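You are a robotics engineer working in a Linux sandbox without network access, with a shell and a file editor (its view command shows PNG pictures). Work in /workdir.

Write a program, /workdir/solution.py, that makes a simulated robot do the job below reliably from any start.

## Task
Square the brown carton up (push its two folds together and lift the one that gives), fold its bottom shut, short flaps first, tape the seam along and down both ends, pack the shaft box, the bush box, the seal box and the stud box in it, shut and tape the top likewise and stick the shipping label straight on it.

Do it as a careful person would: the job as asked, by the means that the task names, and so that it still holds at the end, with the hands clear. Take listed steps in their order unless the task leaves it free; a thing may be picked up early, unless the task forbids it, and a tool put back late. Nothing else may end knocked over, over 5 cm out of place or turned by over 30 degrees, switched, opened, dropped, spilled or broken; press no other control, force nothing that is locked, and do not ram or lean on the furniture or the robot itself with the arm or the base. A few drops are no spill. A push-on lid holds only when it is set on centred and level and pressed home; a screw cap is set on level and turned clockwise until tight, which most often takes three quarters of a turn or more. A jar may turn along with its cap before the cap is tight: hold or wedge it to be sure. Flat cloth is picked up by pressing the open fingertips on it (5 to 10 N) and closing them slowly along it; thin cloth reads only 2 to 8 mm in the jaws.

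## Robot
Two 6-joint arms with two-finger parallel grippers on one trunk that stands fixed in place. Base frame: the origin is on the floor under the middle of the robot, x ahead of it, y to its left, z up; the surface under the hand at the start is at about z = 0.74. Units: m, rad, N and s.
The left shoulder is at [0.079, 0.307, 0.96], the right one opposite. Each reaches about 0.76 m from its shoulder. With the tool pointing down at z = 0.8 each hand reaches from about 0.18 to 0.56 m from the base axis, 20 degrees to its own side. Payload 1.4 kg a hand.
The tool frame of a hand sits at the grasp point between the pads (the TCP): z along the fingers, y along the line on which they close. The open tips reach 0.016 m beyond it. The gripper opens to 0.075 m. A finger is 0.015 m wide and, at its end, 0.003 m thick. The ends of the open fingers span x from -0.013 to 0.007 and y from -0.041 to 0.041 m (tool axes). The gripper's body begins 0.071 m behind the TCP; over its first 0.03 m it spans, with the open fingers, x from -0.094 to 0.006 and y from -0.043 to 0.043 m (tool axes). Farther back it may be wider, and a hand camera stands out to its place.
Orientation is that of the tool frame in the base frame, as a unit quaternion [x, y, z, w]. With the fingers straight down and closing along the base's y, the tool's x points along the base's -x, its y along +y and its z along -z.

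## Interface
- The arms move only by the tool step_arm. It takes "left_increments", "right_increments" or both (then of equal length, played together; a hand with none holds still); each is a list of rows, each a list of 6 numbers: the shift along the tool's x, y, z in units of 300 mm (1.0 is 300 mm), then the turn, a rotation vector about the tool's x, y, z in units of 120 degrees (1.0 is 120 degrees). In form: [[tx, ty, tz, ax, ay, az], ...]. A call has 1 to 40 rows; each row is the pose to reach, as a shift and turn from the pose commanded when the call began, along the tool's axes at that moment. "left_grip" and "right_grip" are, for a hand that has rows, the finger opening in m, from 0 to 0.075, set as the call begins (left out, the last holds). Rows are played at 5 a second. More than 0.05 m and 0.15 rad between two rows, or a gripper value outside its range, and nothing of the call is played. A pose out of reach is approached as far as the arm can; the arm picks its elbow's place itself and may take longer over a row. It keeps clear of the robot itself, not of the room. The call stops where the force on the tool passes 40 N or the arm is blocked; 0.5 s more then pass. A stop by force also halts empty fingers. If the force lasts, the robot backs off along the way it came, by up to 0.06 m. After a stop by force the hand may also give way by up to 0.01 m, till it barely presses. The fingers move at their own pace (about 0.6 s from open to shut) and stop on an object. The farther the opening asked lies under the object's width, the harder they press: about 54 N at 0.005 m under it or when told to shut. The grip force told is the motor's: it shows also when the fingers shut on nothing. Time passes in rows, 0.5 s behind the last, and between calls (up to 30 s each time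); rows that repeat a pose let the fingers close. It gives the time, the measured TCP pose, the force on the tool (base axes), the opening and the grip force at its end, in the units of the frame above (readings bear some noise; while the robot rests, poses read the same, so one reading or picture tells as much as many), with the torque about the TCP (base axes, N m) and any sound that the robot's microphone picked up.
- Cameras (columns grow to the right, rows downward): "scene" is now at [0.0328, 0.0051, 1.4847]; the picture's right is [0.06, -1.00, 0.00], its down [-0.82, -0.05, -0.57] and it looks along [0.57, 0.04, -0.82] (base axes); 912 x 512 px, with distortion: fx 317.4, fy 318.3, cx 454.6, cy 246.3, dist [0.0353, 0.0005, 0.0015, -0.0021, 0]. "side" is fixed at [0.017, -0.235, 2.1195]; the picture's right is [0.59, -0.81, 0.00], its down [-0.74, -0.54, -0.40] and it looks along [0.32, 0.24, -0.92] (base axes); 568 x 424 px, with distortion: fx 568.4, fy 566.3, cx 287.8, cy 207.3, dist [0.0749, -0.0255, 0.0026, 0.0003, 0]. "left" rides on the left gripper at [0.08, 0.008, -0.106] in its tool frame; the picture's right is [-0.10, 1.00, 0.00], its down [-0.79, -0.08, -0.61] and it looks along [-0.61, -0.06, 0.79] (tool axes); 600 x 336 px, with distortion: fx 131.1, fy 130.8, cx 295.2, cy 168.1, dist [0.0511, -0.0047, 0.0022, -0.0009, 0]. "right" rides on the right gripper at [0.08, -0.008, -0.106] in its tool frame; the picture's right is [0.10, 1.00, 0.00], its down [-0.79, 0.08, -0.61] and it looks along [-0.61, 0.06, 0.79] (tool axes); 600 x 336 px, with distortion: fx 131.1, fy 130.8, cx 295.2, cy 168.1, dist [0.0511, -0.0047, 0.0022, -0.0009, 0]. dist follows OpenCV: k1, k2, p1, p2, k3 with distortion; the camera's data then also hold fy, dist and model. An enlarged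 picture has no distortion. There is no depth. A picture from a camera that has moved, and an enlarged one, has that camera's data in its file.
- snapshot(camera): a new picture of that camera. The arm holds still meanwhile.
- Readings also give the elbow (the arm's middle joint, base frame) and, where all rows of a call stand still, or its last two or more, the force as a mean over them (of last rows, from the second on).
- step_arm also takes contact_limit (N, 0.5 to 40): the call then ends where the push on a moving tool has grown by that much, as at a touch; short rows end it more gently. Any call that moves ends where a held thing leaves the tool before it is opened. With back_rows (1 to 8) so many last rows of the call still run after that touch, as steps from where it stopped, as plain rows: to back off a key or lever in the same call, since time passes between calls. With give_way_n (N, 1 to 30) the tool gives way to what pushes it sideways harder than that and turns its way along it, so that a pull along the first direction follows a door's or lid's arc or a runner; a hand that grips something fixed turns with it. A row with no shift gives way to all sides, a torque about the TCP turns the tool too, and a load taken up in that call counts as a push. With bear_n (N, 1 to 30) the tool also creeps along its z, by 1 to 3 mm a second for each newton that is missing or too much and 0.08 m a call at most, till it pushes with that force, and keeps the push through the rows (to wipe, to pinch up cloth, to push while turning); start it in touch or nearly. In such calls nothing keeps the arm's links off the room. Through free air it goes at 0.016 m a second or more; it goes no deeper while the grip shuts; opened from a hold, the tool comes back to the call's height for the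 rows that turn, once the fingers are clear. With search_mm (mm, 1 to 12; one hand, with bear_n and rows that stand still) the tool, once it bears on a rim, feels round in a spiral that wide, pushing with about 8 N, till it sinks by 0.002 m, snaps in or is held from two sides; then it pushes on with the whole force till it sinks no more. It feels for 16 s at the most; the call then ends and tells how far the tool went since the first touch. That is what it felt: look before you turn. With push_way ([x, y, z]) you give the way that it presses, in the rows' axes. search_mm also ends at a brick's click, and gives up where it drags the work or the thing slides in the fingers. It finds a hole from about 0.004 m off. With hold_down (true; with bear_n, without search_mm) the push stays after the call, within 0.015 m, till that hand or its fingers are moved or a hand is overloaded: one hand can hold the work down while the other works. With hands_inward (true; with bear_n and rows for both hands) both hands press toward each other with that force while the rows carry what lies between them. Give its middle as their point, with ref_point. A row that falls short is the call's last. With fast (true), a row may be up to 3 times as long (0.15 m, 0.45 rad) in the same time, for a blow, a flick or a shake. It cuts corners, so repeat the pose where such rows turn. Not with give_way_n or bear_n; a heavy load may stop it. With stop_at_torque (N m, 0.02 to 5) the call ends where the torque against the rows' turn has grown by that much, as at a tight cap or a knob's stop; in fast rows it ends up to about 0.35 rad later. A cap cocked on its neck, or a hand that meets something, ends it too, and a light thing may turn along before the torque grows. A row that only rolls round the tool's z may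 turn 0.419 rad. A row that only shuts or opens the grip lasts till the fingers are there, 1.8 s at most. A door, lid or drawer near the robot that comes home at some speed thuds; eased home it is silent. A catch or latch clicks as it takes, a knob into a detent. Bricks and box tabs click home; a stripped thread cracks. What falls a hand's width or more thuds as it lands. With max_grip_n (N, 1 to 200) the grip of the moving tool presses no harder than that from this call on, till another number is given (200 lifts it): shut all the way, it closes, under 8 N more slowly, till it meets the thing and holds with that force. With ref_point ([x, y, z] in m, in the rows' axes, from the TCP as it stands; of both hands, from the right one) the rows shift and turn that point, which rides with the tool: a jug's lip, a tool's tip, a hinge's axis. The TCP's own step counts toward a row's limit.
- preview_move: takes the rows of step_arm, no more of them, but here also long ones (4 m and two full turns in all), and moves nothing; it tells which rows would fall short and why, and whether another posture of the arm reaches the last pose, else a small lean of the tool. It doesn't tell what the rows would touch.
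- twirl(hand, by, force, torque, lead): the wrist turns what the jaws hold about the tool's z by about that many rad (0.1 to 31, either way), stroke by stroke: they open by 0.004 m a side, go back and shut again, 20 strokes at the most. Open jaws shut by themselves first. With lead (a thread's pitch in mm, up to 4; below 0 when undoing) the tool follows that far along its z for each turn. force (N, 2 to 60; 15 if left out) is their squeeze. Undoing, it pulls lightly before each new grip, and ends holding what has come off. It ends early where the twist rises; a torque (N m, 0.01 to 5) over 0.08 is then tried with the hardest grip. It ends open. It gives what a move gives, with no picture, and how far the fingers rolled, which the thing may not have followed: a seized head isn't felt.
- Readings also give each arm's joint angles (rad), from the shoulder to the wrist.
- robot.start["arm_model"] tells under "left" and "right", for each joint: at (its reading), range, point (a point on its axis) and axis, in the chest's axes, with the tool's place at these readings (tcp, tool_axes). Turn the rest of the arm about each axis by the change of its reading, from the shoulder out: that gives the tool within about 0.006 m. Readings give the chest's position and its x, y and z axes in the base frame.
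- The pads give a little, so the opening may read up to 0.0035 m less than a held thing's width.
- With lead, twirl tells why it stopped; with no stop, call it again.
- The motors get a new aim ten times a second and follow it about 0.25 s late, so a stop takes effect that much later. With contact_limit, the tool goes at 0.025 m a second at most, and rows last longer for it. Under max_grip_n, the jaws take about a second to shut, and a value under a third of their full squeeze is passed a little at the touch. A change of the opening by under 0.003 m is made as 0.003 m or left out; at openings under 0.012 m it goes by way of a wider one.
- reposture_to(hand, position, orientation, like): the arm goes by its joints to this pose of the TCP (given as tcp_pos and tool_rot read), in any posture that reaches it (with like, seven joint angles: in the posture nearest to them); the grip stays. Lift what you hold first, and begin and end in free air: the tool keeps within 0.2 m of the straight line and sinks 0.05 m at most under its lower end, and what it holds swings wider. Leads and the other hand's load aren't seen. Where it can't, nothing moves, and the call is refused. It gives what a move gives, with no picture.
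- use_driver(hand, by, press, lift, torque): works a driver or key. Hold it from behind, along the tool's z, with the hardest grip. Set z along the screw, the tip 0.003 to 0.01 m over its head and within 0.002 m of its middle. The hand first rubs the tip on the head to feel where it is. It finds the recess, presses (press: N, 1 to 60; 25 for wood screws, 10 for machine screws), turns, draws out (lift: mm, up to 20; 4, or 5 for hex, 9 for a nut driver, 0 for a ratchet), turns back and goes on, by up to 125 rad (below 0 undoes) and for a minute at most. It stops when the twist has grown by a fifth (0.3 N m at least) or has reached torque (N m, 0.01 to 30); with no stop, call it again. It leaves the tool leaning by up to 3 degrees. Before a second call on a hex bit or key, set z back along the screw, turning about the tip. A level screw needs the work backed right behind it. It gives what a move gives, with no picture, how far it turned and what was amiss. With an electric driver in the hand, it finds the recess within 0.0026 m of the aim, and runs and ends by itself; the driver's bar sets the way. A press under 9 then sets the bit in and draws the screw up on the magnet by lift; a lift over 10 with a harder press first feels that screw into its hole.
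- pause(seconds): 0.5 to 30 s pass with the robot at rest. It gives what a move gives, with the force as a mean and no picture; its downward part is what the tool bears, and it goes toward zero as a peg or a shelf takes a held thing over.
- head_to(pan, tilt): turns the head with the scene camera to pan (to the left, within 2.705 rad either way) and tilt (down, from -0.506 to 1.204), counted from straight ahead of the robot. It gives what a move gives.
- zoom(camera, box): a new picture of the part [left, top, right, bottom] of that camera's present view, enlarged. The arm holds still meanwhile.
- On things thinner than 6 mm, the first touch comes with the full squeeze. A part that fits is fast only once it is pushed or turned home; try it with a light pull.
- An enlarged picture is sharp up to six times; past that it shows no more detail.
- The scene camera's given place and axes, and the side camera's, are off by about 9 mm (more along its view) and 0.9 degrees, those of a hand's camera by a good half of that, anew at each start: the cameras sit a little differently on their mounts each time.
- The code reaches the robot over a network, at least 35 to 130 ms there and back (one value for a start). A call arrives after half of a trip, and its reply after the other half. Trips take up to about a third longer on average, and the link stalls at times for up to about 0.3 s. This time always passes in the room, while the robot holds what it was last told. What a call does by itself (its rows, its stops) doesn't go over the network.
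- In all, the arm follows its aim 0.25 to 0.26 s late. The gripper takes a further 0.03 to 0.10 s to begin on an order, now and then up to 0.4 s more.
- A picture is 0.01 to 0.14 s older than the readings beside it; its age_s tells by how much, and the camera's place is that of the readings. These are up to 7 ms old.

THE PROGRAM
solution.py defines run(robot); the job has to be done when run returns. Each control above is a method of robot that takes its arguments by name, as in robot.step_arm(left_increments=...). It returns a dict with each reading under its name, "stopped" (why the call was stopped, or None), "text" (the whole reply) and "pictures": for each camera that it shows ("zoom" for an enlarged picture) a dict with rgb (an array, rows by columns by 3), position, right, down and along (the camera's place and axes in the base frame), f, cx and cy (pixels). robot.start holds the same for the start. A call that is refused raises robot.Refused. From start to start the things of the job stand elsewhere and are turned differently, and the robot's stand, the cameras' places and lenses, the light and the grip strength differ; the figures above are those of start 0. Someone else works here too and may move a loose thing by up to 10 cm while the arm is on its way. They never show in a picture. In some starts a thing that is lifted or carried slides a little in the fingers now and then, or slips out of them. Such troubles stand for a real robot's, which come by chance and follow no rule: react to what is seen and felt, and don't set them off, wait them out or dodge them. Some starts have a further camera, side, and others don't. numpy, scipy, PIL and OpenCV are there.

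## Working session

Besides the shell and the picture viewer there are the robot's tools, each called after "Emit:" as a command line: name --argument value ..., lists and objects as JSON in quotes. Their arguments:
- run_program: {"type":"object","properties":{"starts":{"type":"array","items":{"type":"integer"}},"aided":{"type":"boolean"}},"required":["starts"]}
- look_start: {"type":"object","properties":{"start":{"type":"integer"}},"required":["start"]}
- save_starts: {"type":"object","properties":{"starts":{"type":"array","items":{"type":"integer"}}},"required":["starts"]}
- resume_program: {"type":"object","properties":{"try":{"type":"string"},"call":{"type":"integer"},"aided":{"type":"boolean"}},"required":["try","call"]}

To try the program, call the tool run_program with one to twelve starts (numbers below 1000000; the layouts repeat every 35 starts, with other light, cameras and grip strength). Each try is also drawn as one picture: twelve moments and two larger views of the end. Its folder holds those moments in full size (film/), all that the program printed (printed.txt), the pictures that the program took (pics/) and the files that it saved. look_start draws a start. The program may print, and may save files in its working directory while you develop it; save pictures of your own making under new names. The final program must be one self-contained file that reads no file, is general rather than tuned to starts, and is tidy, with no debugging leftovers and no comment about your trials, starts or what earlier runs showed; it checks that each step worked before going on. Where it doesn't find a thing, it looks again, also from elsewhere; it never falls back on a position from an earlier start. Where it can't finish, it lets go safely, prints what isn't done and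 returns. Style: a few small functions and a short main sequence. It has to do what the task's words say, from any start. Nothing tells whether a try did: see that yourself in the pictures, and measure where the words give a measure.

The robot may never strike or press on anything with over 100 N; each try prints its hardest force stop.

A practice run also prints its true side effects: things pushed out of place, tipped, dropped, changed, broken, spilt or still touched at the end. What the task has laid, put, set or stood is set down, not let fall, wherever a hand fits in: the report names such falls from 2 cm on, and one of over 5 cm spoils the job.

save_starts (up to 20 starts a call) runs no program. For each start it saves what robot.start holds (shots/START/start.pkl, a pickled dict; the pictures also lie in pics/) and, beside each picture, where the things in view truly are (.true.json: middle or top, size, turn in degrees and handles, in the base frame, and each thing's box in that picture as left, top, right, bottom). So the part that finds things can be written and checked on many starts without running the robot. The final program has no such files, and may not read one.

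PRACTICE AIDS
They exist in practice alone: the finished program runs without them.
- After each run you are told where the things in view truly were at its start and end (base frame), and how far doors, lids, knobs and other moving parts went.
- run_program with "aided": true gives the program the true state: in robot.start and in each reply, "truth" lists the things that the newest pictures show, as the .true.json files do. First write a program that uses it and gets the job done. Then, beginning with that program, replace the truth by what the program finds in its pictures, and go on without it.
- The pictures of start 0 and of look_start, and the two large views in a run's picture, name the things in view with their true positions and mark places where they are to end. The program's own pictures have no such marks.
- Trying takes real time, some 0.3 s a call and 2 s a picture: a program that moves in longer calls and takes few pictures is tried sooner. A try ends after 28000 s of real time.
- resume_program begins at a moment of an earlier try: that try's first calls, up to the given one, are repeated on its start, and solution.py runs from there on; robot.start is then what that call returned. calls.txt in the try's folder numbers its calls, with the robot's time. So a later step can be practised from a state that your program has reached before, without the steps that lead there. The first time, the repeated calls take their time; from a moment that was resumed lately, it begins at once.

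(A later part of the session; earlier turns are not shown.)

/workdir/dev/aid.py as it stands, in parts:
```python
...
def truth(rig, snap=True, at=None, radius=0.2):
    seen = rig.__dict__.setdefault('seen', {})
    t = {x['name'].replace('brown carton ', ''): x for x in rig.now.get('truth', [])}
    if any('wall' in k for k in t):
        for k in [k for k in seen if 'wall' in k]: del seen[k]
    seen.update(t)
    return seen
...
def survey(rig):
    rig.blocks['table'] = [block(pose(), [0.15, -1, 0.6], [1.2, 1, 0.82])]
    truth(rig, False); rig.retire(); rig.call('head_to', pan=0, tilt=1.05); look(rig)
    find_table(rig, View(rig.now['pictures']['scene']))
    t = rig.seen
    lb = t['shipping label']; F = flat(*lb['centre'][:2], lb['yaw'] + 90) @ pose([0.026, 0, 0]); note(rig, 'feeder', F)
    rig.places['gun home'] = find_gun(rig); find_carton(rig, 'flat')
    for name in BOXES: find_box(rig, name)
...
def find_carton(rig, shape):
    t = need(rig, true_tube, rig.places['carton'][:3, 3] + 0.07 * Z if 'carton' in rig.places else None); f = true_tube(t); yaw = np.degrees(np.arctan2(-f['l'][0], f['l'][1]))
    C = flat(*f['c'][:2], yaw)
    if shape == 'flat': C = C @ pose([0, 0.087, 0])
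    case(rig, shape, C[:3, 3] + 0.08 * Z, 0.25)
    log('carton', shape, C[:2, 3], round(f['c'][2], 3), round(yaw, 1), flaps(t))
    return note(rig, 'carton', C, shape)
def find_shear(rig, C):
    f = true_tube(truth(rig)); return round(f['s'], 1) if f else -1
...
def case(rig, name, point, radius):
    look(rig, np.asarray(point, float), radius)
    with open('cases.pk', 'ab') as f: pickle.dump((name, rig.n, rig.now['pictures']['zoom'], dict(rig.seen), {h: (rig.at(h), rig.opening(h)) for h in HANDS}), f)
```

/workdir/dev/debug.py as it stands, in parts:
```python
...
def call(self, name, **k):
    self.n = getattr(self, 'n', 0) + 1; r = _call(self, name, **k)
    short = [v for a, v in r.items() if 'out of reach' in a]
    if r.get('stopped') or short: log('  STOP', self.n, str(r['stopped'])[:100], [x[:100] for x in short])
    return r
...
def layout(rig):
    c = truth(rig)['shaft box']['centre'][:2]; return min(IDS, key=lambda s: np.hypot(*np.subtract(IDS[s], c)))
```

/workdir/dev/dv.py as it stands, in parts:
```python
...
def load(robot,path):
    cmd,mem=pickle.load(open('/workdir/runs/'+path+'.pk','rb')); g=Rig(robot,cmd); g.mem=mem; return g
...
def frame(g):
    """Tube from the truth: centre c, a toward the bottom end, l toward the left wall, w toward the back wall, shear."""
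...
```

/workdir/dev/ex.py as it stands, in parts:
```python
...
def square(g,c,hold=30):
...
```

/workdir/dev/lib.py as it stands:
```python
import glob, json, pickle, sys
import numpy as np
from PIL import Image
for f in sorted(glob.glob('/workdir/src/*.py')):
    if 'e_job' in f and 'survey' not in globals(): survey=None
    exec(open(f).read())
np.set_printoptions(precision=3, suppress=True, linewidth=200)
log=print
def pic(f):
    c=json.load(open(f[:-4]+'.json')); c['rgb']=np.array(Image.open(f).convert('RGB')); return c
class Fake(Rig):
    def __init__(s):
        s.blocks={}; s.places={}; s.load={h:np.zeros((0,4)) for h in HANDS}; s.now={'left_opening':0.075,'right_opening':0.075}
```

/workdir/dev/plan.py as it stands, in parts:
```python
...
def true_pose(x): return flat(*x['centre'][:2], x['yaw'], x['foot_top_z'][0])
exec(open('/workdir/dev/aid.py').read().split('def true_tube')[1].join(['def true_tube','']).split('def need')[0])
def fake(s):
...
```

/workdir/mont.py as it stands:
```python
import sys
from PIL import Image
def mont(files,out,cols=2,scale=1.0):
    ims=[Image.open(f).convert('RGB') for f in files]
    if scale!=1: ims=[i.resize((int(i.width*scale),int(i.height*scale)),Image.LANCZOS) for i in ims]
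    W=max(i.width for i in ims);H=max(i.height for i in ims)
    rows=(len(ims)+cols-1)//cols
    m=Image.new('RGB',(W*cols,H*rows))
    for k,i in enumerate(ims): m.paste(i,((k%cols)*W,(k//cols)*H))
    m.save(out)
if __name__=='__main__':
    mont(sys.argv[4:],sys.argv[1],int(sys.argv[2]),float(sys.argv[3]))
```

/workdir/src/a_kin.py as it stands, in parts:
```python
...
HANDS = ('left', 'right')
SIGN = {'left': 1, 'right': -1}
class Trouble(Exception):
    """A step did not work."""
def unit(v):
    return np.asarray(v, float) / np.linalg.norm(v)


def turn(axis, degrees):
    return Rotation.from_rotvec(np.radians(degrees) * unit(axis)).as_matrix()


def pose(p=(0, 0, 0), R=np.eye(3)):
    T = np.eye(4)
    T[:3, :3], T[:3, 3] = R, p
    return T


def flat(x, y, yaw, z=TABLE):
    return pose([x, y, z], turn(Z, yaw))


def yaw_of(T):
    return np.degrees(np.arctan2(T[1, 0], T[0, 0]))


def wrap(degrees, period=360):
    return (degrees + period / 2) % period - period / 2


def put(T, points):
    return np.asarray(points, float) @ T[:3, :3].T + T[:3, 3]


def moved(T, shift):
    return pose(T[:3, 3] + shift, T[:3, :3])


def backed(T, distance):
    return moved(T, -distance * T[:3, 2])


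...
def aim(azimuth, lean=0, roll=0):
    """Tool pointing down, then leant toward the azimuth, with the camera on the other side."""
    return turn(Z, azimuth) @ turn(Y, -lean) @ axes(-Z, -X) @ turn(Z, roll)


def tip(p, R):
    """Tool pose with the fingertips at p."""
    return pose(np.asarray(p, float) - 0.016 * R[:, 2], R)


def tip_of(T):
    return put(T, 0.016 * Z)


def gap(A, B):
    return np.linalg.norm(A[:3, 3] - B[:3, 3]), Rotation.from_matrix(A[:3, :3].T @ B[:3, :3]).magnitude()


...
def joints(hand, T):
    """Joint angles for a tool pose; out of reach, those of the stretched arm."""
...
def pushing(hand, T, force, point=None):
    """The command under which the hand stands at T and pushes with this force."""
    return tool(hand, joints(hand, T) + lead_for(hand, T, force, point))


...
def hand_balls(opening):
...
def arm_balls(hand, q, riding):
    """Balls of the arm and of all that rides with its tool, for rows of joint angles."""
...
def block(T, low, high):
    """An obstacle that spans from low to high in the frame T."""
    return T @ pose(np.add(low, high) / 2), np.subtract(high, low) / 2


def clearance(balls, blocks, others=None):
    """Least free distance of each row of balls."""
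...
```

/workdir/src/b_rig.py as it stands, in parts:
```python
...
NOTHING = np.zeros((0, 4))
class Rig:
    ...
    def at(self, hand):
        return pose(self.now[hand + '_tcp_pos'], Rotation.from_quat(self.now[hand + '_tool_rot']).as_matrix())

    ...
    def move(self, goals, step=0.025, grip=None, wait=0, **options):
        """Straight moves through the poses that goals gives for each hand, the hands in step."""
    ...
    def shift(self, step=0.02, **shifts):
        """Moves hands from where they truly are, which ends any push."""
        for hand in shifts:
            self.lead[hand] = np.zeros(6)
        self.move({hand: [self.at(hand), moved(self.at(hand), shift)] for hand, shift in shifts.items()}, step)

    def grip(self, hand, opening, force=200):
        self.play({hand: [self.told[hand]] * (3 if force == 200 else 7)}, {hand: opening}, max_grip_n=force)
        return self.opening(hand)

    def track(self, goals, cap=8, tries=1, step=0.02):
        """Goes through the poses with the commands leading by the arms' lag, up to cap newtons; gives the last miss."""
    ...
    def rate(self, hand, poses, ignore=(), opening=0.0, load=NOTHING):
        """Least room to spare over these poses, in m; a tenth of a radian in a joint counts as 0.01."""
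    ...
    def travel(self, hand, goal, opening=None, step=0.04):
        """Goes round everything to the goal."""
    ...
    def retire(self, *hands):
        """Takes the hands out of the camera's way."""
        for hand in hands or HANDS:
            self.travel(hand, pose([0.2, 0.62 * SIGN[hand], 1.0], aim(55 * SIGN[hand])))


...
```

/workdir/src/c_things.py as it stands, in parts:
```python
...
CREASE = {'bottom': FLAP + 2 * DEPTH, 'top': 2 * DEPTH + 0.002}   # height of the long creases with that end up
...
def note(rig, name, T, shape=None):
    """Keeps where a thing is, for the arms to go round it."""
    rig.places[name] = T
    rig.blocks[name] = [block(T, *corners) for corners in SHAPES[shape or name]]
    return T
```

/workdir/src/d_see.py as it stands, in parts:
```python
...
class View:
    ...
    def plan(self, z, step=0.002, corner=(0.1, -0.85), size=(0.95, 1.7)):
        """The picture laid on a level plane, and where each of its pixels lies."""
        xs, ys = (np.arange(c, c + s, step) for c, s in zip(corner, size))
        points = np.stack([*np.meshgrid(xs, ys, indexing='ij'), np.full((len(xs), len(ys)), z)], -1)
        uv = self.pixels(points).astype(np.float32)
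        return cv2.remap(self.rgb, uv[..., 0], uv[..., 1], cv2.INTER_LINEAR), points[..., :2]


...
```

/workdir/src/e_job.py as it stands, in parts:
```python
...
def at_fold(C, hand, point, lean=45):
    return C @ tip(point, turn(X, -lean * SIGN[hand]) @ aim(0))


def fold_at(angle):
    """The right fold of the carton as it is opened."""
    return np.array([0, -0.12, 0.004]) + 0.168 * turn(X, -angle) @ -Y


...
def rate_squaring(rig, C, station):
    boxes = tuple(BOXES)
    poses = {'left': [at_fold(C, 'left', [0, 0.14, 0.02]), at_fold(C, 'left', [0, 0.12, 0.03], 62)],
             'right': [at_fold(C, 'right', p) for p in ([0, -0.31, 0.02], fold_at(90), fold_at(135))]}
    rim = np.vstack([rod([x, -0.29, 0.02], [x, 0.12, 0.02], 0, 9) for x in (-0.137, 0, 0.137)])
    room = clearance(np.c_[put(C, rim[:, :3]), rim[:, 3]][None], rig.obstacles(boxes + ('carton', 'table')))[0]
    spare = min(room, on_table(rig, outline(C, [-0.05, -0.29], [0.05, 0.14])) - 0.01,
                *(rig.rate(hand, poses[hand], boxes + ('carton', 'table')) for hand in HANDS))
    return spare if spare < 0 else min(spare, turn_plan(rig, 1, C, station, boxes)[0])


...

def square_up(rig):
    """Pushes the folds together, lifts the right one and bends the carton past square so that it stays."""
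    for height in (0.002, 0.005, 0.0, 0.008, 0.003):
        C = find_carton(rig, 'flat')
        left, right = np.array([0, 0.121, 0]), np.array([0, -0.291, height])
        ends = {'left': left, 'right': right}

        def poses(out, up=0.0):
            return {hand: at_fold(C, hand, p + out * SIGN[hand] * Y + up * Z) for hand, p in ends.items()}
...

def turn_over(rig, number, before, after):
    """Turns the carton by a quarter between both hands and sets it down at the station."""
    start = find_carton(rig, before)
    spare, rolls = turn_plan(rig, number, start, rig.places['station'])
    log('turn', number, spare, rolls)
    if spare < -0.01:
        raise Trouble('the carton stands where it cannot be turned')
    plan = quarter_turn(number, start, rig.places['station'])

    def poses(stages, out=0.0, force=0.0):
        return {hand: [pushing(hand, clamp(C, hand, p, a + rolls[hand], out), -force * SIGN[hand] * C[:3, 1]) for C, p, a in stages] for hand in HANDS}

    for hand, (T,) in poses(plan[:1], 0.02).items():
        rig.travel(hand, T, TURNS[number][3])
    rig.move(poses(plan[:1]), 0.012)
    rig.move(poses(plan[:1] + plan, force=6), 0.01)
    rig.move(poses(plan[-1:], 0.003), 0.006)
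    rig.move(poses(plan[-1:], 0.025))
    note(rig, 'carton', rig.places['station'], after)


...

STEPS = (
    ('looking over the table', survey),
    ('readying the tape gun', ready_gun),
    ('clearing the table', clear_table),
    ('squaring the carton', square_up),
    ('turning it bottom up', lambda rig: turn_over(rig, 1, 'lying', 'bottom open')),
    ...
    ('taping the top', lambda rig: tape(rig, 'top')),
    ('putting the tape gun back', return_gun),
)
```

View /workdir/v/a.png

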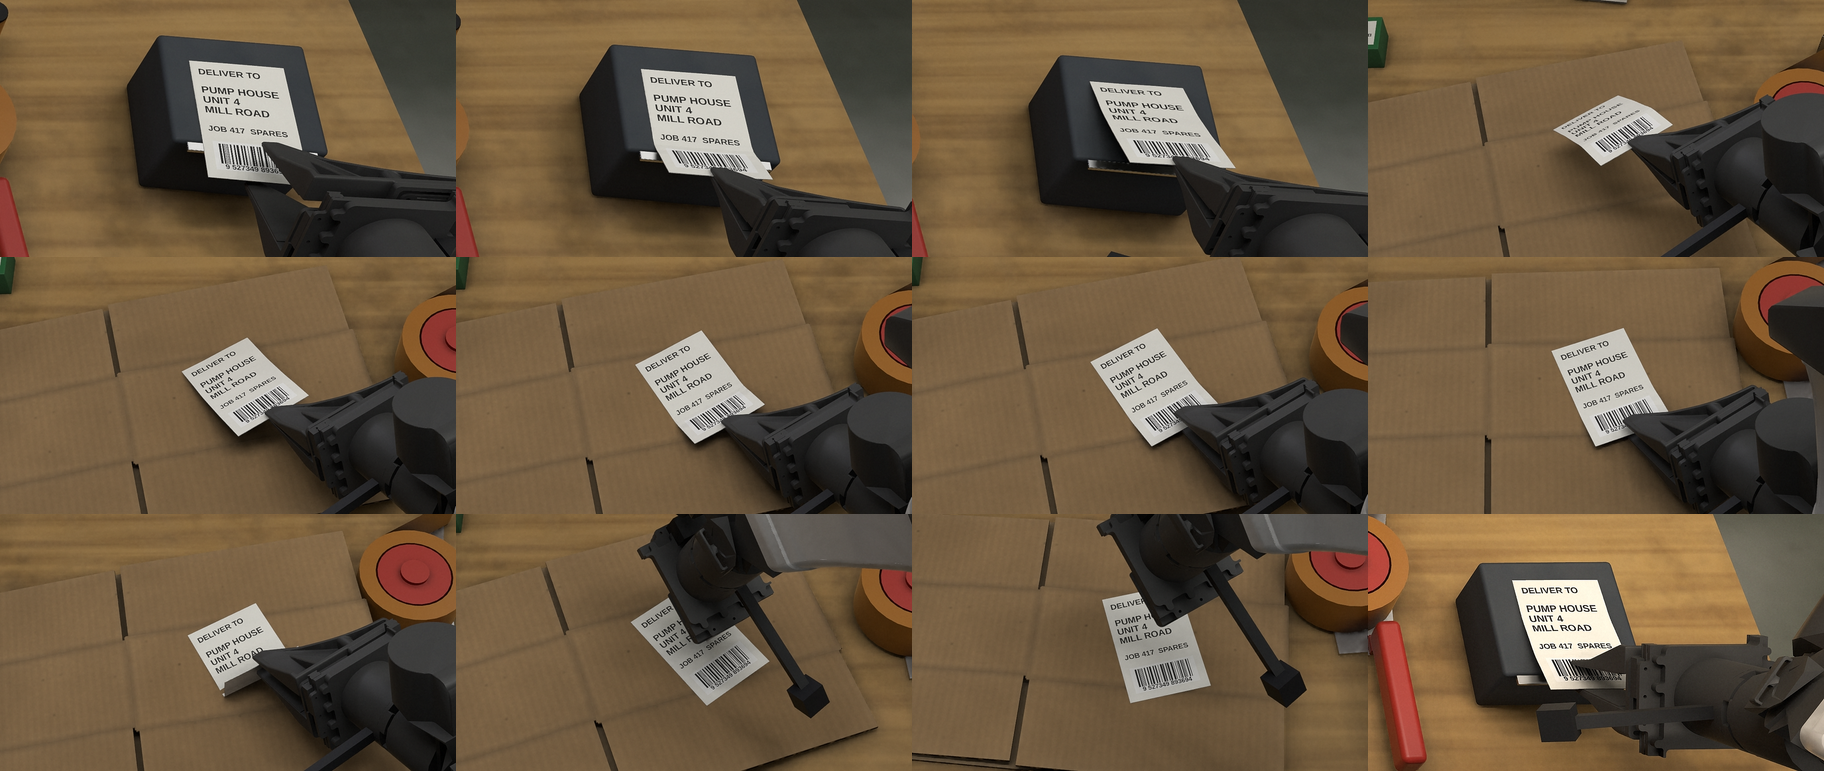

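```bash
cd /workdir && for r in 008 009; do d=$(ls -d runs/${r}_* | head -1); echo "## $d"; sed -n '/^def run/,$p' $d/solution.py | head -32 | cut -c1-220; cat $d/o.txt $d/printed.txt 2>/dev/null | cut -c1-190 | head -32; done; python3 mont.py v/a.png 3 0.66 runs/068_start15/film/0[89]* runs/068_start15/film/10* runs/068_start1/film/0[89]* runs/068_start11/film/09*
```

```text
## runs/008_start31
def run(robot):
    g=Rig(robot); c=np.array([0.357,0.168,0.74]); g.move(left=tip(c+[0,0.135,0.12],DOWN),right=tip(c+[0,-0.305,0.12],DOWN),grip={'left':0,'right':0}); g.snap('scene')
    for tl,tr,zr in ((20,15,0.0),(0,0,0),(45,45,0.004),(45,60,0.009),(10,30,0.002),(40,-5,0)):
        t=g.truth(); c=np.array(t['left wall']['centre']); c[2]=0.74; c[1]-=0.035
        RL=turn(X,-tl)@DOWN; RR=turn(X,tr)@DOWN
        L=c+[0,0.137,0]; Rr=c+[0,-0.307,zr]
        g.move(left=[tip(L+0.03*Z,RL),tip(L,RL)],right=[tip(Rr+0.03*Z,RR),tip(Rr,RR)],v=0.01)
        L=L-0.016*Y; Rr=Rr+0.016*Y
        g.move(left=tip(L,RL),right=tip(Rr,RR),v=0.005)
        f=22; out=[]
        for z in (0,0.01,0.025,0.025,0.0):
            g.move(left=loaded('left',tip(L,RL),-f*Y-2*Z,L),right=loaded('right',tip(Rr+z*Z,RR),f*Y+f*z/0.41*-Z+(z>0)*Z,Rr+z*Z),v=0.01,w=0.05,hold=3)
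            out.append((g.truth()['left wall']['now'],g.truth()['carton']['tilt']))
            if z==0.025 and len(out)==4: line(g,f'{tl} {tr}')
            if out[-1][0]>6: break
        print(out)
        if out[-1][0]>6: line(g); break
        g.move(left=[tip(L,RL),tip(L+0.015*Y,RL),tip(L+0.015*Y+0.03*Z,RL)],right=[tip(Rr,RR),tip(Rr-0.015*Y,RR),tip(Rr-0.015*Y+0.03*Z,RR)],v=0.01,w=0.05)
    g.zoom('scene',c-0.08*Y,0.18,'c')
20 15 #8 L(355,287,757) d(18,74,-27) r(19,-5,-2) F(-1,19,2) o0 R(360,-118,780) d(-9,-86,-46) r(-22,2,-4) F(1,-20,-2) o0 | bw178 ftf0.1 lw2 [0.359, 0.166, 0.748] -89.0 3
[(2.0, 0), (2.0, 1), (2.0, 3), (2.0, 3), (2.0, 0)]
0 0 #16 L(357,281,757) d(2,87,-12) r(21,-1,-1) F(1,21,2) o0 R(364,-114,779) d(-16,-107,-40) r(-24,4,-2) F(1,-21,1) o0 | bw178 ftf0.1 lw2 [0.358, 0.165, 0.747] -89.0 3
[(2.0, 0), (2.0, 1), (2.0, 3), (2.0, 3), (2.0, 0)]
[(2.0, 0), (4.8, 0), (11.0, 0)]
 #23 L(358,291,753) d(17,57,-34) r(15,-8,-3) F(2,18,0) o0 R(360,-128,787) d(11,-42,-33) r(-12,-1,-5) F(-0,-18,0) o0 | bw169 ftf0.1 lw11 [0.36, 0.164, 0.742] -89.0 0
## runs/009_start31
def run(robot):
    cmd,now=pickle.load(open('/workdir/runs/008_start31/log.pk','rb'))[-1]
    g=Rig(robot,cmd); g.n=23; g.mem={}
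    c=np.array([0.36,0.164,0.74]); hinge=c-0.12*Y+0.004*Z
    RL=turn(X,-45)@DOWN; RR=turn(X,45)@DOWN; L=c+0.12*Y
    g.zoom('scene',hinge-0.17*Y+0.03*Z,0.04,'a'); g.zoom('scene',L,0.04,'b')
    for a,f in ((16,14),(22,10),(30,7),(45,4),(60,3),(75,2),(90,2)):
        p=hinge+0.166*np.array([0,-np.cos(np.radians(a)),np.sin(np.radians(a))])
        g.move(left=loaded('left',tip(L,RL),-f*Y-3*Z,L),right=loaded('right',tip(p,RR),f*Y+1*Z,p),v=0.008,w=0.04); line(g,f'a{a}')
    g.zoom('scene',c+0.08*Z,0.18,'c')
    for d in (0.02,0.04,0.06):
        g.move(right=tip(p-d*Y,RR),v=0.005); line(g,f'back{d}')
    g.call('pause',seconds=3); line(g)
    for d in (0.03,0.06,0.09):
        q=p+d*Y-0.03*Z-d*d*3*Z
        g.move(right=[tip(p-0.06*Y-0.03*Z,RR),tip(q,RR)],v=0.01); line(g,f'over{d}')
        g.move(right=tip(p-0.08*Y-0.03*Z,RR),v=0.01); line(g,'rel')
    g.zoom('scene',c+0.08*Z,0.18,'d'); g.end()
a16 #27 L(358,292,752) d(10,37,-15) r(8,-4,-1) F(-5,9,4) o0 R(362,-122,810) d(7,-32,-20) r(-8,-0,-4) F(2,-14,2) o0 | bw160.9 ftf0.1 lw19.1 [0.361, 0.164, 0.742] -89.0 0
a22 #28 L(359,294,752) d(8,26,-8) r(6,-3,-1) F(-0,9,1) o0 R(362,-115,828) d(5,-21,-12) r(-5,-1,-2) F(3,-11,0) o0 | bw154.6 ftf0.1 lw25.4 [0.361, 0.164, 0.742] -89.0 0
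a30 #29 L(359,295,751) d(5,18,-3) r(4,-2,-0) F(0,6,1) o0 R(362,-105,847) d(3,-14,-8) r(-3,-1,-1) F(-0,-7,1) o0 | bw146.9 ftf0.1 lw33.1 [0.361, 0.164, 0.742] -89.0 0
a45 #30 L(358,296,750) d(2,9,1) r(2,-0,0) F(3,8,1) o0 R(359,-80,878) d(-1,-7,-6) r(-2,0,-1) F(4,-3,-1) o0 | bw133.8 ftf0.1 lw46.2 [0.36, 0.165, 0.742] -89.0 0
a60 #31 L(358,296,750) d(0,6,3) r(1,0,0) F(-1,2,3) o0 R(359,-46,905) d(-1,-5,-4) r(-1,0,-1) F(1,-3,-1) o0 | bw119.5 ftf0.1 lw60.5 [0.36, 0.164, 0.742] -89.0 0
a75 #32 L(358,296,750) d(-1,2,4) r(0,0,0) F(-0,0,2) o0 R(359,-8,922) d(-1,-5,-2) r(-1,0,-0) F(-3,-4,0) o0 | bw105.5 ftf0.1 lw74.5 [0.36, 0.164, 0.742] -89.0 0
a90 #33 L(358,296,750) d(-1,2,4) r(0,0,0) F(-2,1,3) o0 R(359,36,930) d(-2,-5,-0) r(-1,1,-0) F(-3,-2,0) o0 | bw90.6 ftf0.1 lw89.5 [0.36, 0.164, 0.743] -88.0 0
back0.02 #35 L(358,296,750) d(-1,2,4) r(0,0,0) F(-1,1,3) o0 R(360,16,928) d(-0,3,7) r(1,-0,0) F(0,-1,2) o0 | bw96.8 ftf0.1 lw83.2 rw83.2 [0.36, 0.164, 0.743] -88.0 0
back0.04 #36 L(358,296,750) d(-1,2,4) r(0,0,0) F(-2,1,3) o0 R(361,-6,923) d(1,2,2) r(1,0,0) F(2,-0,1) o0 | bw104.4 ftf0.1 lw75.6 rw75.6 [0.36, 0.164, 0.742] -88.0 0
back0.06 #37 L(358,296,750) d(-1,2,4) r(0,0,0) F(-1,2,2) o0 R(361,-27,918) d(1,0,-4) r(-0,0,-0) F(2,0,0) o0 | bw111.9 ftf0.1 lw68.1 rw68.1 [0.36, 0.164, 0.742] -88.0 0
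 #38 L(358,296,750) d(-1,2,4) r(0,0,0) F(-1,2,2) o0 R(361,-27,918) d(1,0,-4) r(-0,0,-0) F(2,1,-1) o0 | bw112 ftf0.1 lw68 rw68 [0.36, 0.164, 0.742] -88.0 0
over0.03 #39 L(358,296,750) d(-1,3,4) r(0,0,0) F(0,-0,2) o0 R(356,76,924) d(-4,13,35) r(6,-0,3) F(-5,-2,7) o0 | bw75.9 ftf0.1 lw104.1 rw104.1 [0.36, 0.164, 0.743] -88.0 1
rel #40 L(358,296,750) d(-1,3,4) r(0,0,0) F(-1,1,2) o0 R(364,-43,906) d(4,5,15) r(3,-1,0) F(1,-1,3) o0 | bw117.8 ftf0.1 lw62.2 rw62.2 [0.36, 0.164, 0.742] -88.0 0
over0.06 #41 L(358,296,750) d(-1,3,4) r(0,1,0) F(-1,2,1) o0 R(363,105,914) d(3,12,33) r(6,-2,1) F(-1,-1,5) o0 | btf-0.4 bw62.9 ftf0.1 ltf4.9 lw117.1 rw117.1 [0.36, 0.156, 0.745] -89.0 1
rel #42 L(358,296,750) d(-1,3,4) r(0,1,0) F(-2,1,3) o0 R(367,-42,907) d(7,5,16) r(3,-1,-0) F(1,0,1) o0 | btf-0.4 bw117.1 ftf0.1 ltf1.2 lw62.9 rw62.9 [0.36, 0.162, 0.742] -89.0 0
over0.09 #43 L(359,297,750) d(-0,3,4) r(0,1,1) F(1,1,1) o0 R(362,122,890) d(3,-1,23) r(3,0,1) F(-6,-9,5) o0 | btf-1.6 bw45 ftf0.1 ltf4.3 lw135 rw135 [0.357, 0.131, 0.748] -91.0 3
rel #44 L(359,297,750) d(-0,3,5) r(0,1,1) F(-1,1,2) o0 R(362,-36,907) d(2,12,15) r(4,-1,1) F(4,4,2) o0 | btf-1.1 bw61.2 ltf1 lw118.8 rw118.8 [0.354, 0.012, 0.742] -91.0 0
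```

View /workdir/v/a.png

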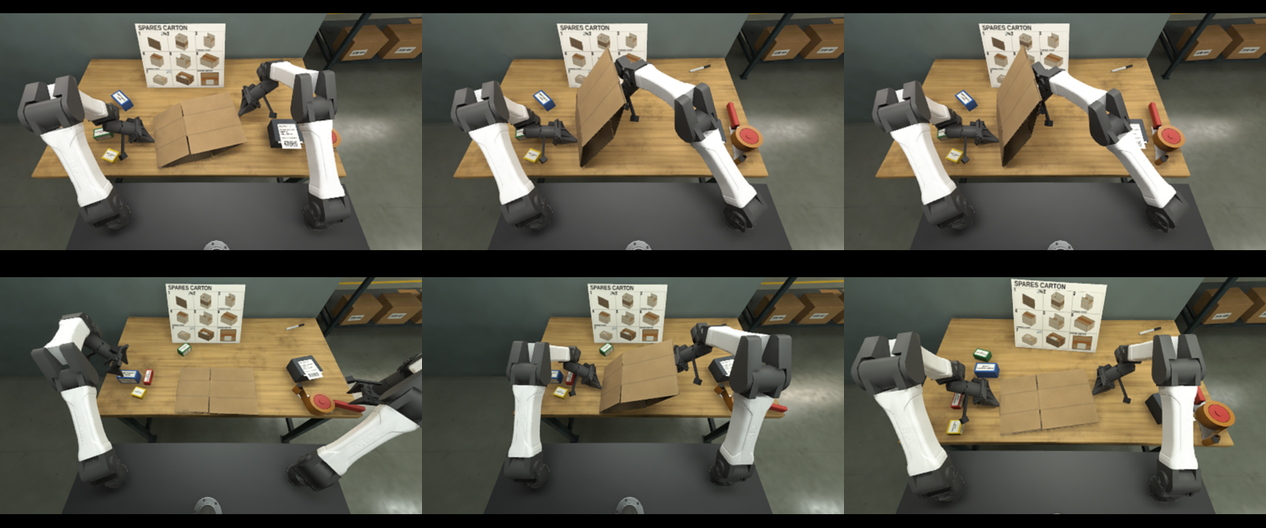

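```bash
cd /workdir && cat > /tmp/t1.py <<'E'
exec(open('/workdir/dev/lib.py').read())
L=pickle.load(open('dev/layouts.pk','rb'))
items=L.items() if isinstance(L,dict) else enumerate(L)
def lp(F,pitch,off,roll,back=0,y=0):
    return backed(F@tip([-0.042,y,0],turn(Y,pitch)@turn(Z,off)@aim(0,90,roll)),back)
rows=[]
offs=(-75,-60,-45,-30,-15,0,15,30,45,60,75)
for s,t in items:
    t=t if isinstance(t,dict) else {x['name']:x for x in t}
    lb=t.get('shipping label'); F=flat(*lb['centre'][:2], lb['yaw']+90, 0.815)
    r=Fake(); r.blocks['t']=[block(pose(),[0.15,-1,0.6],[1.2,1,0.74]),block(F,[-0.028,-0.06,-0.075],[0.085,0.06,0])]
    out=[]
    for hand,os in (('right',offs),('left',(-90,-75,-60))):
      for off in os:
        ok='--'
        for p in range(0,71,5):
            if max(r.rate(hand,[lp(F,p,off,roll,b) for b in (0.004,0.035)],(),0.03) for roll in (90,-90))>0.004: ok=f'{p:2d}'; break
        out.append(ok)
    rows.append((lb['centre'][0],f"{s:2d} {lb['centre'][0]:.2f} {lb['centre'][1]:.2f} {lb['yaw']+90:3.0f}",' '.join(out)))
print(' '*17,offs)
for x in sorted(rows): print(*x[1:])
r=Fake()
for C in (flat(.48,.03,55),flat(.45,-.03,45),flat(.45,0,0),flat(.45,.0,90)):
  r.blocks={'t':[block(pose(),[0.15,-1,0.6],[1.2,1,0.74]),block(C,[-.087,-.122,0],[.087,.122,.1])]}
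  for side in (-1,1):
    for d in (90,-90):
      F=C@flat(side*0.045,0,d,0.112); out=[]
      for off in offs:
        for roll in (90,-90):
          ok='--'
          for p in range(15,71,5):
            if r.rate('right',[lp(F,p,off,roll,b) for b in (0,0.035)],(),0.01)>0.003: ok=f'{p:2d}'; break
          out.append(ok+('/' if roll>0 else ' '))
      print(f'{yaw_of(C):3.0f} {side:2d} {d:3d}',''.join(out))
E
python3 /tmp/t1.py
```

```text
                  (-75, -60, -45, -30, -15, 0, 15, 30, 45, 60, 75)
12 0.26 -0.37 -34 -- -- 40 40 60 70 -- -- -- -- --  0 10 55
14 0.30 -0.37   9 -- -- 70 65 65 60 50 40 15 -- -- -- -- 70
31 0.30 -0.46 -28  0 30 40 40 50 55 50 40 40  0 -- -- 30 30
 6 0.30 -0.39  22 -- -- -- 70 60 45 40 20 45 -- -- -- -- --
18 0.32 -0.41   0 -- -- 55 60 55 55 40 40 15 -- -- -- 60 55
24 0.32 -0.41   0 -- -- 55 60 55 55 40 40 15 -- -- -- 60 55
32 0.32 -0.36   0 -- -- 55 55 60 55 55 40 40 25 -- -- 60 55
11 0.34 -0.47  15 -- -- 65 50 45 45  5 30 -- -- -- -- -- --
25 0.34 -0.49 -12 -- 30 35 50 45 35 35  5 15 -- -- -- -- --
 9 0.36 -0.46   0 -- 35 40 50 35 35 35 10 25 -- -- -- -- --
15 0.36 -0.31   0 -- 35 35 40 45 50 40 35 35  0 --  0 35 40
22 0.36 -0.46   0 -- 35 40 50 35 35 35 10 25 -- -- -- -- --
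28 0.36 -0.36   0  0 35 35 40 50 45 35 35 35 10 --  0 30 40
 5 0.39 -0.43  27 -- 70 55 25 30  5 15 35 -- -- -- -- -- --
29 0.40 -0.51  32 -- 45 25 10  5 15 40 -- -- -- -- -- -- --
 2 0.41 -0.46   0 -- 25 30 35 30 20 10  5 20 -- -- -- -- --
 7 0.41 -0.51   0 40 30 35 30 20 10  5 10 -- -- -- -- -- --
 8 0.41 -0.36   0 10 20 15 30 40 35 25 15 10 30 --  0  0 20
16 0.42 -0.54  -7 35 25 30 30 20 15  5  5 -- -- -- -- -- --
20 0.43 -0.42   2 -- 20 25 30 35 25 10  5 15 -- -- -- -- --
 0 0.44 -0.34 -29 -- -- 20  5 10 20 30 40 35 25 -- --  0  0
27 0.45 -0.39 -31 -- -- 15  5 10 20 30 35 30 20 -- -- --  0
33 0.45 -0.54  -4 30 20 25 25 20 10  5  5 -- -- -- -- -- --
30 0.46 -0.39  -4 -- 20 15 25 30 25 20 10 10 30 -- --  5 10
10 0.47 -0.41   0 -- 20 20 25 25 25 15  5 10 -- -- -- -- --
34 0.47 -0.33  28 45 35 35 30 20 10  5 10 -- -- --  0 20 20
 3 0.48 -0.45  -7 -- 20 15 25 25 25 15  5 10 -- -- -- -- --
17 0.49 -0.46  19 45 35 30 25 15  5  5 25 -- -- -- -- -- --
 4 0.49 -0.48  24 55 40 30 20 10  5 10 -- -- -- -- -- -- --
19 0.49 -0.45   0 15 20 20 25 25 15 10  5 10 -- -- -- -- --
23 0.50 -0.32 -12 -- -- 10 10 15 25 25 20 15 20 --  0  0  0
 1 0.54 -0.52  14 35 25 25 15 10  5  0 -- -- -- -- -- -- --
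13 0.56 -0.36  23 30 20 25 20 15 10  5  5 -- -- -- -- -- --
21 0.56 -0.45  33 45 30 20 10  5  0 10 -- -- -- -- -- -- --
26 0.58 -0.40  -8 --  5  5 10 15 20 15 10  5 20 -- -- -- --
 55 -1  90 50/-- 40/-- 35/-- 50/-- --/-- --/-- --/-- --/-- --/-- --/-- --/-- 
 55 -1 -90 --/-- --/-- --/-- --/-- --/-- --/50 --/30 --/30 --/35 --/40 --/50 
 55  1  90 --/-- 40/-- 35/-- --/-- --/-- --/-- --/-- --/-- --/-- --/-- --/-- 
 55  1 -90 --/-- --/-- --/-- --/-- --/-- --/-- --/-- --/30 --/35 --/40 --/-- 
 45 -1  90 50/-- 40/-- 35/-- 30/-- 55/-- --/-- --/-- --/-- --/-- --/-- --/-- 
 45 -1 -90 --/-- --/-- --/-- --/-- --/-- --/45 --/30 --/30 --/35 --/40 --/60 
 45  1  90 --/-- 40/-- 35/-- 40/-- --/-- --/-- --/-- --/-- --/-- --/-- --/-- 
 45  1 -90 --/-- --/-- --/-- --/-- --/-- --/-- --/30 --/30 --/35 --/40 --/-- 
  0 -1  90 50/-- 40/-- 35/-- 30/-- 30/-- 30/-- 35/-- --/-- --/-- --/-- --/-- 
  0 -1 -90 --/-- --/-- --/-- --/-- --/-- --/-- --/-- --/70 --/55 --/40 --/50 
  0  1  90 --/-- 40/-- 35/-- 30/-- 30/-- 30/-- --/-- --/-- --/-- --/-- --/-- 
  0  1 -90 --/-- --/-- --/-- --/-- --/-- --/-- --/-- --/-- --/65 --/40 --/-- 
 90 -1  90 50/-- 65/-- --/65 --/-- --/-- --/-- --/-- --/-- --/-- --/-- --/-- 
 90 -1 -90 --/-- --/-- --/-- --/40 --/35 --/30 35/30 40/30 65/35 --/40 --/50 
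 90  1  90 --/-- 65/-- --/-- --/-- --/-- --/-- --/-- --/-- --/-- --/-- --/-- 
 90  1 -90 --/-- --/-- --/-- --/-- --/35 --/30 --/30 40/30 --/35 --/40 --/-- 
```

```bash
cd /workdir && python3 - <<'E'
s=open('src/e_job.py').read()
a=s.index('def square_up'); b=s.index('def turn_over')
s=s[:a]+'''LEFT_FOLD = np.array([0, 0.121, 0])


def squeeze(C, right, fold, force, left_lean=45):
    """Commands under which the right hand, at this pose, pushes its fold toward the left fingertip."""
    way = C[:3, :3] @ unit(LEFT_FOLD - fold) * force
    return {'left': pushing('left', at_fold(C, 'left', LEFT_FOLD, left_lean), -way * [1, 1, 0] - 3 * Z),
            'right': pushing('right', right, way + (fold[2] > 0.009) * Z)}


def crack_open(rig, C, height):
    """Pushes the folds together and lifts the right one a little, so that it stays ajar."""
    edge = np.array([0, -0.291, height])

    def poses(out, up=0.0):
        return {hand: at_fold(C, hand, p + out * SIGN[hand] * Y + up * Z) for hand, p in zip(HANDS, (LEFT_FOLD, edge))}

    for hand, T in poses(0.018, 0.04).items():
        rig.travel(hand, T, 0)
    rig.move({hand: [poses(0.018)[hand], poses(0)[hand]] for hand in HANDS}, 0.008)
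    for fold, force in ((edge, 23), (edge + 0.01 * Z, 23), (edge + 0.025 * Z, 23), (fold_at(16), 15), (fold_at(22), 11), (fold_at(28), 8)):
        rig.move(squeeze(C, at_fold(C, 'right', fold), fold, force), 0.01, wait=2 * (force > 20))
        log('crack', force, find_shear(rig, C))
    rig.move({'left': [at_fold(C, 'left', LEFT_FOLD)] * 2,
              'right': [at_fold(C, 'right', fold_at(10) - 0.005 * Y), at_fold(C, 'right', fold_at(6) - 0.035 * Y)]}, 0.01)
    log('cracked', find_shear(rig, C))


def cradle(C, angle, out=0.0):
    """The right jaws, open by JAWS, astride the right fold."""
    dip = max(45, angle / 2)
    below = max(angle, dip)
    lower = JAWS * np.cos(np.radians(dip)) / np.sin(np.radians(below)) * turn(X, -below) @ Y
    return at_fold(C, 'right', fold_at(angle) + lower + JAWS / 2 * turn(X, -dip) @ Z - out * Y, 90 - dip)


JAWS = 0.028


def lift_fold(rig, C, angles):
    steps = [squeeze(C, cradle(C, a), fold_at(a), np.interp(a, [10, 16, 22, 30, 45, 90], [18, 15, 12, 9, 6.5, 4.5]),
                     np.interp(a, [75, 105], [45, 62])) for a in angles]
    rig.move({hand: [step[hand] for step in steps] for hand in HANDS}, 0.009)
    log('lift', angles[-1], find_shear(rig, C), rig.at('right')[:3, 3] - cradle(C, angles[-1])[:3, 3], tip_of(rig.at('left')) - put(C, LEFT_FOLD))


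def square_up(rig):
    """Opens the carton and bends it past square, so that it springs back to square."""
    for height in (0.002, 0.005, 0.0, 0.008):
        C = find_carton(rig, 'flat')
        crack_open(rig, C, height)
        rig.move({'right': [cradle(C, 10, 0.06), cradle(C, 10, 0.06)]}, 0.02, grip={'right': 0.07})
        rig.move({'right': cradle(C, 10)}, 0.012)
        rig.grip('right', JAWS)
        for angles in ((11,), (16,), (22,), (30,), (45,)):
            lift_fold(rig, C, angles)
        if gap(rig.at('right'), cradle(C, 45))[0] < 0.016:
            break
        rig.move({'left': at_fold(C, 'left', LEFT_FOLD), 'right': cradle(C, 25, 0.02)}, 0.01)
        rig.move({'right': [cradle(C, 10, 0.01), cradle(C, 10, 0.06)]}, 0.01)
        rig.shift(left=0.05 * Z, right=0.05 * Z)
    else:
        raise Trouble('the carton would not open')
    for angles in ((60, 75), (90, 105), (120,), (135,)):
        lift_fold(rig, C, angles)
    rig.call('pause', seconds=30)
    rig.move({'right': [cradle(C, a) for a in (120, 105, 90)] + [backed(cradle(C, 85), 0.04)],
              'left': [at_fold(C, 'left', LEFT_FOLD + [0, out, 0.002], 62) for out in (0, 0, 0.005, 0.03)]}, 0.01)
    rig.shift(left=C[:3, :3] @ [0, 0.03, 0.06])
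    log('square', find_shear(rig, C))
    if abs(find_shear(rig, C) - 90) > 15:
        raise Trouble('the carton is not square')


'''+s[b:]
s=s.replace("'right': [at_fold(C, 'right', p) for p in ([0, -0.31, 0.02], fold_at(90), fold_at(135))]}","'right': [at_fold(C, 'right', [0, -0.31, 0.02]), cradle(C, 10, 0.06), cradle(C, 90), cradle(C, 135)]}")
a=s.index('STEPS = (')
s=s[:a]+'''# ---------------------------------------------------------------- the label

def label_grasp(pitch, skew, roll, along=-0.042, up=0.0):
    """The jaws above and below the label's free end, in the label's frame."""
    return tip([along, 0, up], turn(Y, pitch) @ turn(Z, skew) @ aim(0, 90, roll))


def under_label(pitch, skew, roll):
    """The open jaws with the lower fingertip under the label's free end."""
    p = np.radians(pitch)
    return label_grasp(pitch, skew, roll, -0.042 + 0.02 * np.sin(p), 0.02 * np.cos(p) - 0.015 * np.tan(p) - 0.006)


def label_places(C):
    return [C @ flat(side * 0.045, 0, way, CREASE['top'] + 0.0035) for side in (-1, 1) for way in (90, -90)]


def label_plan(rig, places):
    """Cost, pitch, skew and roll for taking the label, and its place, the pitch and the left hand's aim for sticking it."""
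    plans = [(999,)]
    for skew in range(-45, 46, 15):
        for roll in (90, -90):
            def reaches(pitch):
                T = rig.places['label'] @ under_label(pitch, skew, roll)
                return rig.rate('right', [T, backed(T, 0.035), moved(T, 0.06 * Z)], ('feeder',), 0.04) > 0.005

            pitch = next(filter(reaches, range(10, 56, 5)), None)
            for P in places if pitch else ():
                for slope in (30, 40):
                    T = P @ label_grasp(slope, skew, roll, up=0.008)
                    if rig.rate('right', [T, moved(T, 0.07 * Z), moved(T, -0.04 * P[:3, 0])], ('carton',), 0.01) > 0.008:
                        right = arm_balls('right', joints('right', T), hand_balls(0))[0]
                        for R in (aim(azimuth, lean) for azimuth in (-40, -70, -10) for lean in (25, 45)):
                            presses = [tip(put(P, [x, 0, 0.02]), R) for x in (0.045, 0.01, -0.045)]
                            balls = arm_balls('left', np.array([joints('left', press) for press in presses[:2]]), hand_balls(0))
                            if rig.rate('left', presses, ('carton',)) > 0.008 and clearance(balls, [], right).min() > 0.015:
                                plans.append((max(pitch, 20) + 0.2 * abs(skew) + 0.3 * slope, pitch, skew, roll, P, slope, R))
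                                break
    return min(plans, key=lambda plan: plan[0])


def take_label(rig, pitch, skew, roll):
    F = find_label(rig)
    T = F @ under_label(pitch, skew, roll)
    feeder = rig.blocks['feeder']
    rig.blocks['feeder'] = [block(F, [-0.03, -0.06, -0.075], [0.085, 0.06, 0])]
    rig.travel('right', backed(T, 0.04), 0.04)
    rig.track({'right': [backed(T, 0.03), T]}, cap=3, step=0.008)
    p = np.radians(pitch)
    T = moved(rig.told['right'], 0.015 * np.tan(p) * Z)
    rig.move({'right': T}, 0.008)
    rig.move({'right': moved(T, -0.02 * np.sin(p) * F[:3, 0])}, 0.005, grip={'right': 0}, wait=5, max_grip_n=30)
    rig.move({'right': moved(rig.told['right'], 0.1 * Z)}, 0.012)
    rig.blocks['feeder'] = feeder


def press_label(rig, P, R, places):
    """Presses the label on with the left fingertip, spot by spot; the fingertip stays on the last."""
    rows = []
    for x in places:
        T = tip(put(P, [x, 0, 0]), R)
        rows += [moved(T, 0.015 * Z), T, pushing('left', T, -6 * Z), pushing('left', T, -6.1 * Z), T, moved(T, 0.015 * Z)]
    rig.move({'left': rows[:-2]}, 0.012)


def stick_label(rig, places=None):
    cost, pitch, skew, roll, P, slope, R = label_plan(rig, places or label_places(find_carton(rig, 'top shut')))
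    log('label plan', cost, pitch, skew, roll, P[:3, 3], yaw_of(P), slope)
    take_label(rig, pitch, skew, roll)
    aimed = P
    rig.load['right'] = np.array([[0, 0, 0.04, 0.035]])
    rig.travel('right', P @ label_grasp(slope, skew, roll, up=0.09), step=0.025)
    rig.load['right'] = NOTHING
    for _ in range(4):
        rig.track({'right': [aimed @ label_grasp(slope, skew, roll, up=up) for up in (0.05, 0.012)]}, cap=3, step=0.01)
        lies = find_held_label(rig, P)
        log('label lies', lies[:2, 3] - P[:2, 3], wrap(yaw_of(lies) - yaw_of(P)))
        if gap(lies, P)[0] < 0.005 and gap(lies, P)[1] < 0.025:
            break
        aimed = P @ np.linalg.inv(lies) @ aimed
        rig.move({'right': moved(rig.told['right'], 0.04 * Z)})
    rig.travel('left', tip(put(P, [0.045, 0, 0.03]), R), 0)
    press_label(rig, lies, R, (0.045, 0.025, 0.008))
    rig.grip('right', 0.012)
    rig.move({'right': [moved(rig.told['right'], 0.004 * Z - 0.04 * P[:3, 0]), moved(rig.told['right'], 0.05 * Z - 0.06 * P[:3, 0])]}, 0.008)
    rig.retire('right')
    rig.shift(left=0.015 * Z)
    press_label(rig, lies, R, (-0.012, -0.03, -0.047))
    rig.shift(left=0.05 * Z)
    rig.retire('left')
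    lies = find_held_label(rig, P)
    log('label ends', lies[:2, 3] - P[:2, 3], wrap(yaw_of(lies) - yaw_of(P)))


'''+s[a:]
s=s.replace("    ('putting the tape gun back', return_gun),\n","    ('putting the tape gun back', return_gun),\n    ('sticking the label on', stick_label),\n")
open('src/e_job.py','w').write(s)
s=open('dev/aid.py').read()
s=s.replace("note(rig, 'feeder', F)\n","note(rig, 'feeder', F); find_label(rig)\n")
s+='''def find_label(rig):
    x = truth(rig)['shipping label']; rig.places['label'] = flat(*x['centre'][:2], x['yaw'] + 90, 0.815); return rig.places['label']
def find_held_label(rig, P):
    case(rig, 'label', P[:3, 3], 0.13); x = truth(rig)['shipping label']; log('label', x['centre'], x['yaw'], x['tilt'], x['foot_top_z']); return flat(*x['centre'][:2], x['yaw'] + 90, P[2, 3])
'''
open('dev/aid.py','w').write(s)
E
cat > dev/x_label.py <<'E'
def label_test(rig):
    C = rig.places['carton']
    stick_label(rig, [pose(put(C, [0.0, y, 0.0138]), turn(Z, a)) for a in range(-60, 150, 15) for y in (-0.17, -0.1)])
def choose(rig):
    if layout(rig) in (32, 12): return (STEPS[0], ('label', label_test))
E
python3 dev/plan.py | cut -d' ' -f1,14-
cat > /tmp/t1.py <<'E'
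exec(open('/workdir/dev/lib.py').read())
import time
L=pickle.load(open('dev/layouts.pk','rb'))
items=L.items() if isinstance(L,dict) else enumerate(L)
for s,t in items:
    t=t if isinstance(t,dict) else {x['name']:x for x in t}
    lb=t.get('shipping label'); r=Fake(); r.places['label']=flat(*lb['centre'][:2], lb['yaw']+90, 0.815)
    r.blocks['t']=[block(pose(),[0.15,-1,0.6],[1.2,1,0.74])]; t0=time.time()
    print(s,[label_plan(r,label_places(C))[1:4] for C in (flat(.48,.03,55),flat(.45,-.03,45),flat(.45,0,0),flat(.45,.0,90))],round(time.time()-t0,1))
E
python3 /tmp/t1.py
```

```text
0 station (0.42,0.12,15) 0.004 sq (0.38,0.10,19) 0.003 tape (0.45,-0.03,55) (0.45,-0.03,45) 4.5s
1 station (0.45,0.00,0) 0.011 sq (0.41,0.10,3) 0.009 tape (0.51,-0.03,55) (0.51,0.03,55) 4.7s
3 station (0.45,0.00,0) 0.011 sq (0.38,0.10,3) 0.01 tape (0.48,-0.03,55) (0.48,0.03,55) 5.2s
6 station (0.48,0.03,4) 0.011 sq (0.41,0.07,11) 0.007 tape (0.42,-0.03,55) (0.45,-0.03,45) 5.2s
10 station (0.48,0.03,4) 0.011 sq (0.41,0.10,3) 0.006 tape (0.51,-0.03,55) (0.51,0.03,55) 4.7s
11 station (0.45,0.00,0) 0.011 sq (0.38,0.10,3) 0.01 tape (0.42,-0.03,55) (0.45,-0.03,45) 5.6s
13 station (0.45,0.06,9) 0.008 sq (0.38,0.10,3) 0.003 tape (0.51,-0.03,55) (0.51,0.03,55) 5.0s
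14 station (0.48,0.03,4) 0.011 sq (0.41,0.07,11) 0.007 tape (0.42,-0.03,55) (0.45,-0.03,45) 5.1s
15 station (0.39,0.12,17) 0.004 sq (0.38,0.10,19) 0.003 tape (0.42,-0.03,55) (0.48,0.03,55) 5.3s
23 FAIL there is no room 2.9s
34 FAIL there is no room 3.0s
0 [(40, 30, -90), (40, 30, -90), (35, 0, 90), (20, 0, -90)] 0.5
1 [(25, -45, 90), (15, -30, 90), (10, 0, 90), (10, 0, -90)] 0.3
2 [(40, -45, 90), (40, -30, 90), (20, 0, 90), (10, 15, 90)] 0.3
3 [(25, -45, 90), (25, -30, 90), (20, 0, 90), (15, 15, 90)] 0.4
4 [(30, -45, 90), (15, -30, 90), (10, 0, 90), (15, -15, -90)] 0.3
5 [(55, -45, 90), (25, -30, 90), (10, 0, 90), (15, 15, 90)] 0.3
6 [(), (), (45, 15, 90), (20, 30, 90)] 0.3
7 [(35, -45, 90), (30, -30, 90), (10, 0, 90), (10, 15, 90)] 0.3
8 [(30, -45, 90), (30, -45, 90), (25, 15, 90), (10, 30, 90)] 0.4
9 [(55, -45, 90), (50, -30, 90), (30, 0, 90), (10, 30, 90)] 0.4
10 [(25, -45, 90), (25, -45, 90), (20, 0, 90), (15, 15, 90)] 0.4
11 [(), (40, -30, 90), (10, 15, 90), (10, 15, 90)] 0.3
12 [(), (), (), (45, -30, -90)] 0.3
13 [(25, -45, 90), (20, -30, 90), (10, 0, 90), (15, 0, -90)] 0.4
14 [(), (), (45, 15, 90), (40, 30, 90)] 0.3
15 [(), (50, -30, 90), (40, 15, 90), (30, 30, 90)] 0.4
16 [(30, -45, 90), (30, -30, 90), (15, 0, 90), (10, 15, 90)] 0.3
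17 [(30, -45, 90), (20, -30, 90), (10, 0, 90), (10, 0, -90)] 0.3
18 [(), (), (45, 15, 90), (20, 45, 90)] 0.3
19 [(25, -45, 90), (25, -30, 90), (15, 0, 90), (20, 0, -90)] 0.4
20 [(35, -45, 90), (35, -45, 90), (10, 15, 90), (10, 15, 90)] 0.3
21 [(20, -45, 90), (10, -30, 90), (10, 0, 90), (10, -15, -90)] 0.2
22 [(55, -45, 90), (50, -30, 90), (30, 0, 90), (10, 30, 90)] 0.3
23 [(25, 30, -90), (15, -30, 90), (20, -15, 90), (20, 0, -90)] 0.4
24 [(), (), (45, 15, 90), (20, 45, 90)] 0.3
25 [(50, -45, 90), (50, -30, 90), (30, 0, 90), (10, 30, 90)] 0.4
26 [(15, 30, -90), (15, -30, 90), (15, 0, 90), (20, 0, -90)] 0.4
27 [(30, 45, -90), (30, 45, -90), (35, 0, 90), (20, 0, -90)] 0.4
28 [(), (50, -30, 90), (30, 15, 90), (30, 15, 90)] 0.4
29 [(25, -45, 90), (10, -30, 90), (15, 0, 90), (35, 15, 90)] 0.2
30 [(25, -45, 90), (25, -45, 90), (20, 15, 90), (20, 15, 90)] 0.4
31 [(), (55, -30, 90), (40, 15, 90), (40, 15, 90)] 0.4
32 [(), (), (50, 15, 90), (40, 30, 90)] 0.3
33 [(30, -45, 90), (25, -30, 90), (10, 0, 90), (20, 0, -90)] 0.3
34 [(35, -45, 90), (30, -30, 90), (10, 0, 90), (10, 15, 90)] 0.3
```

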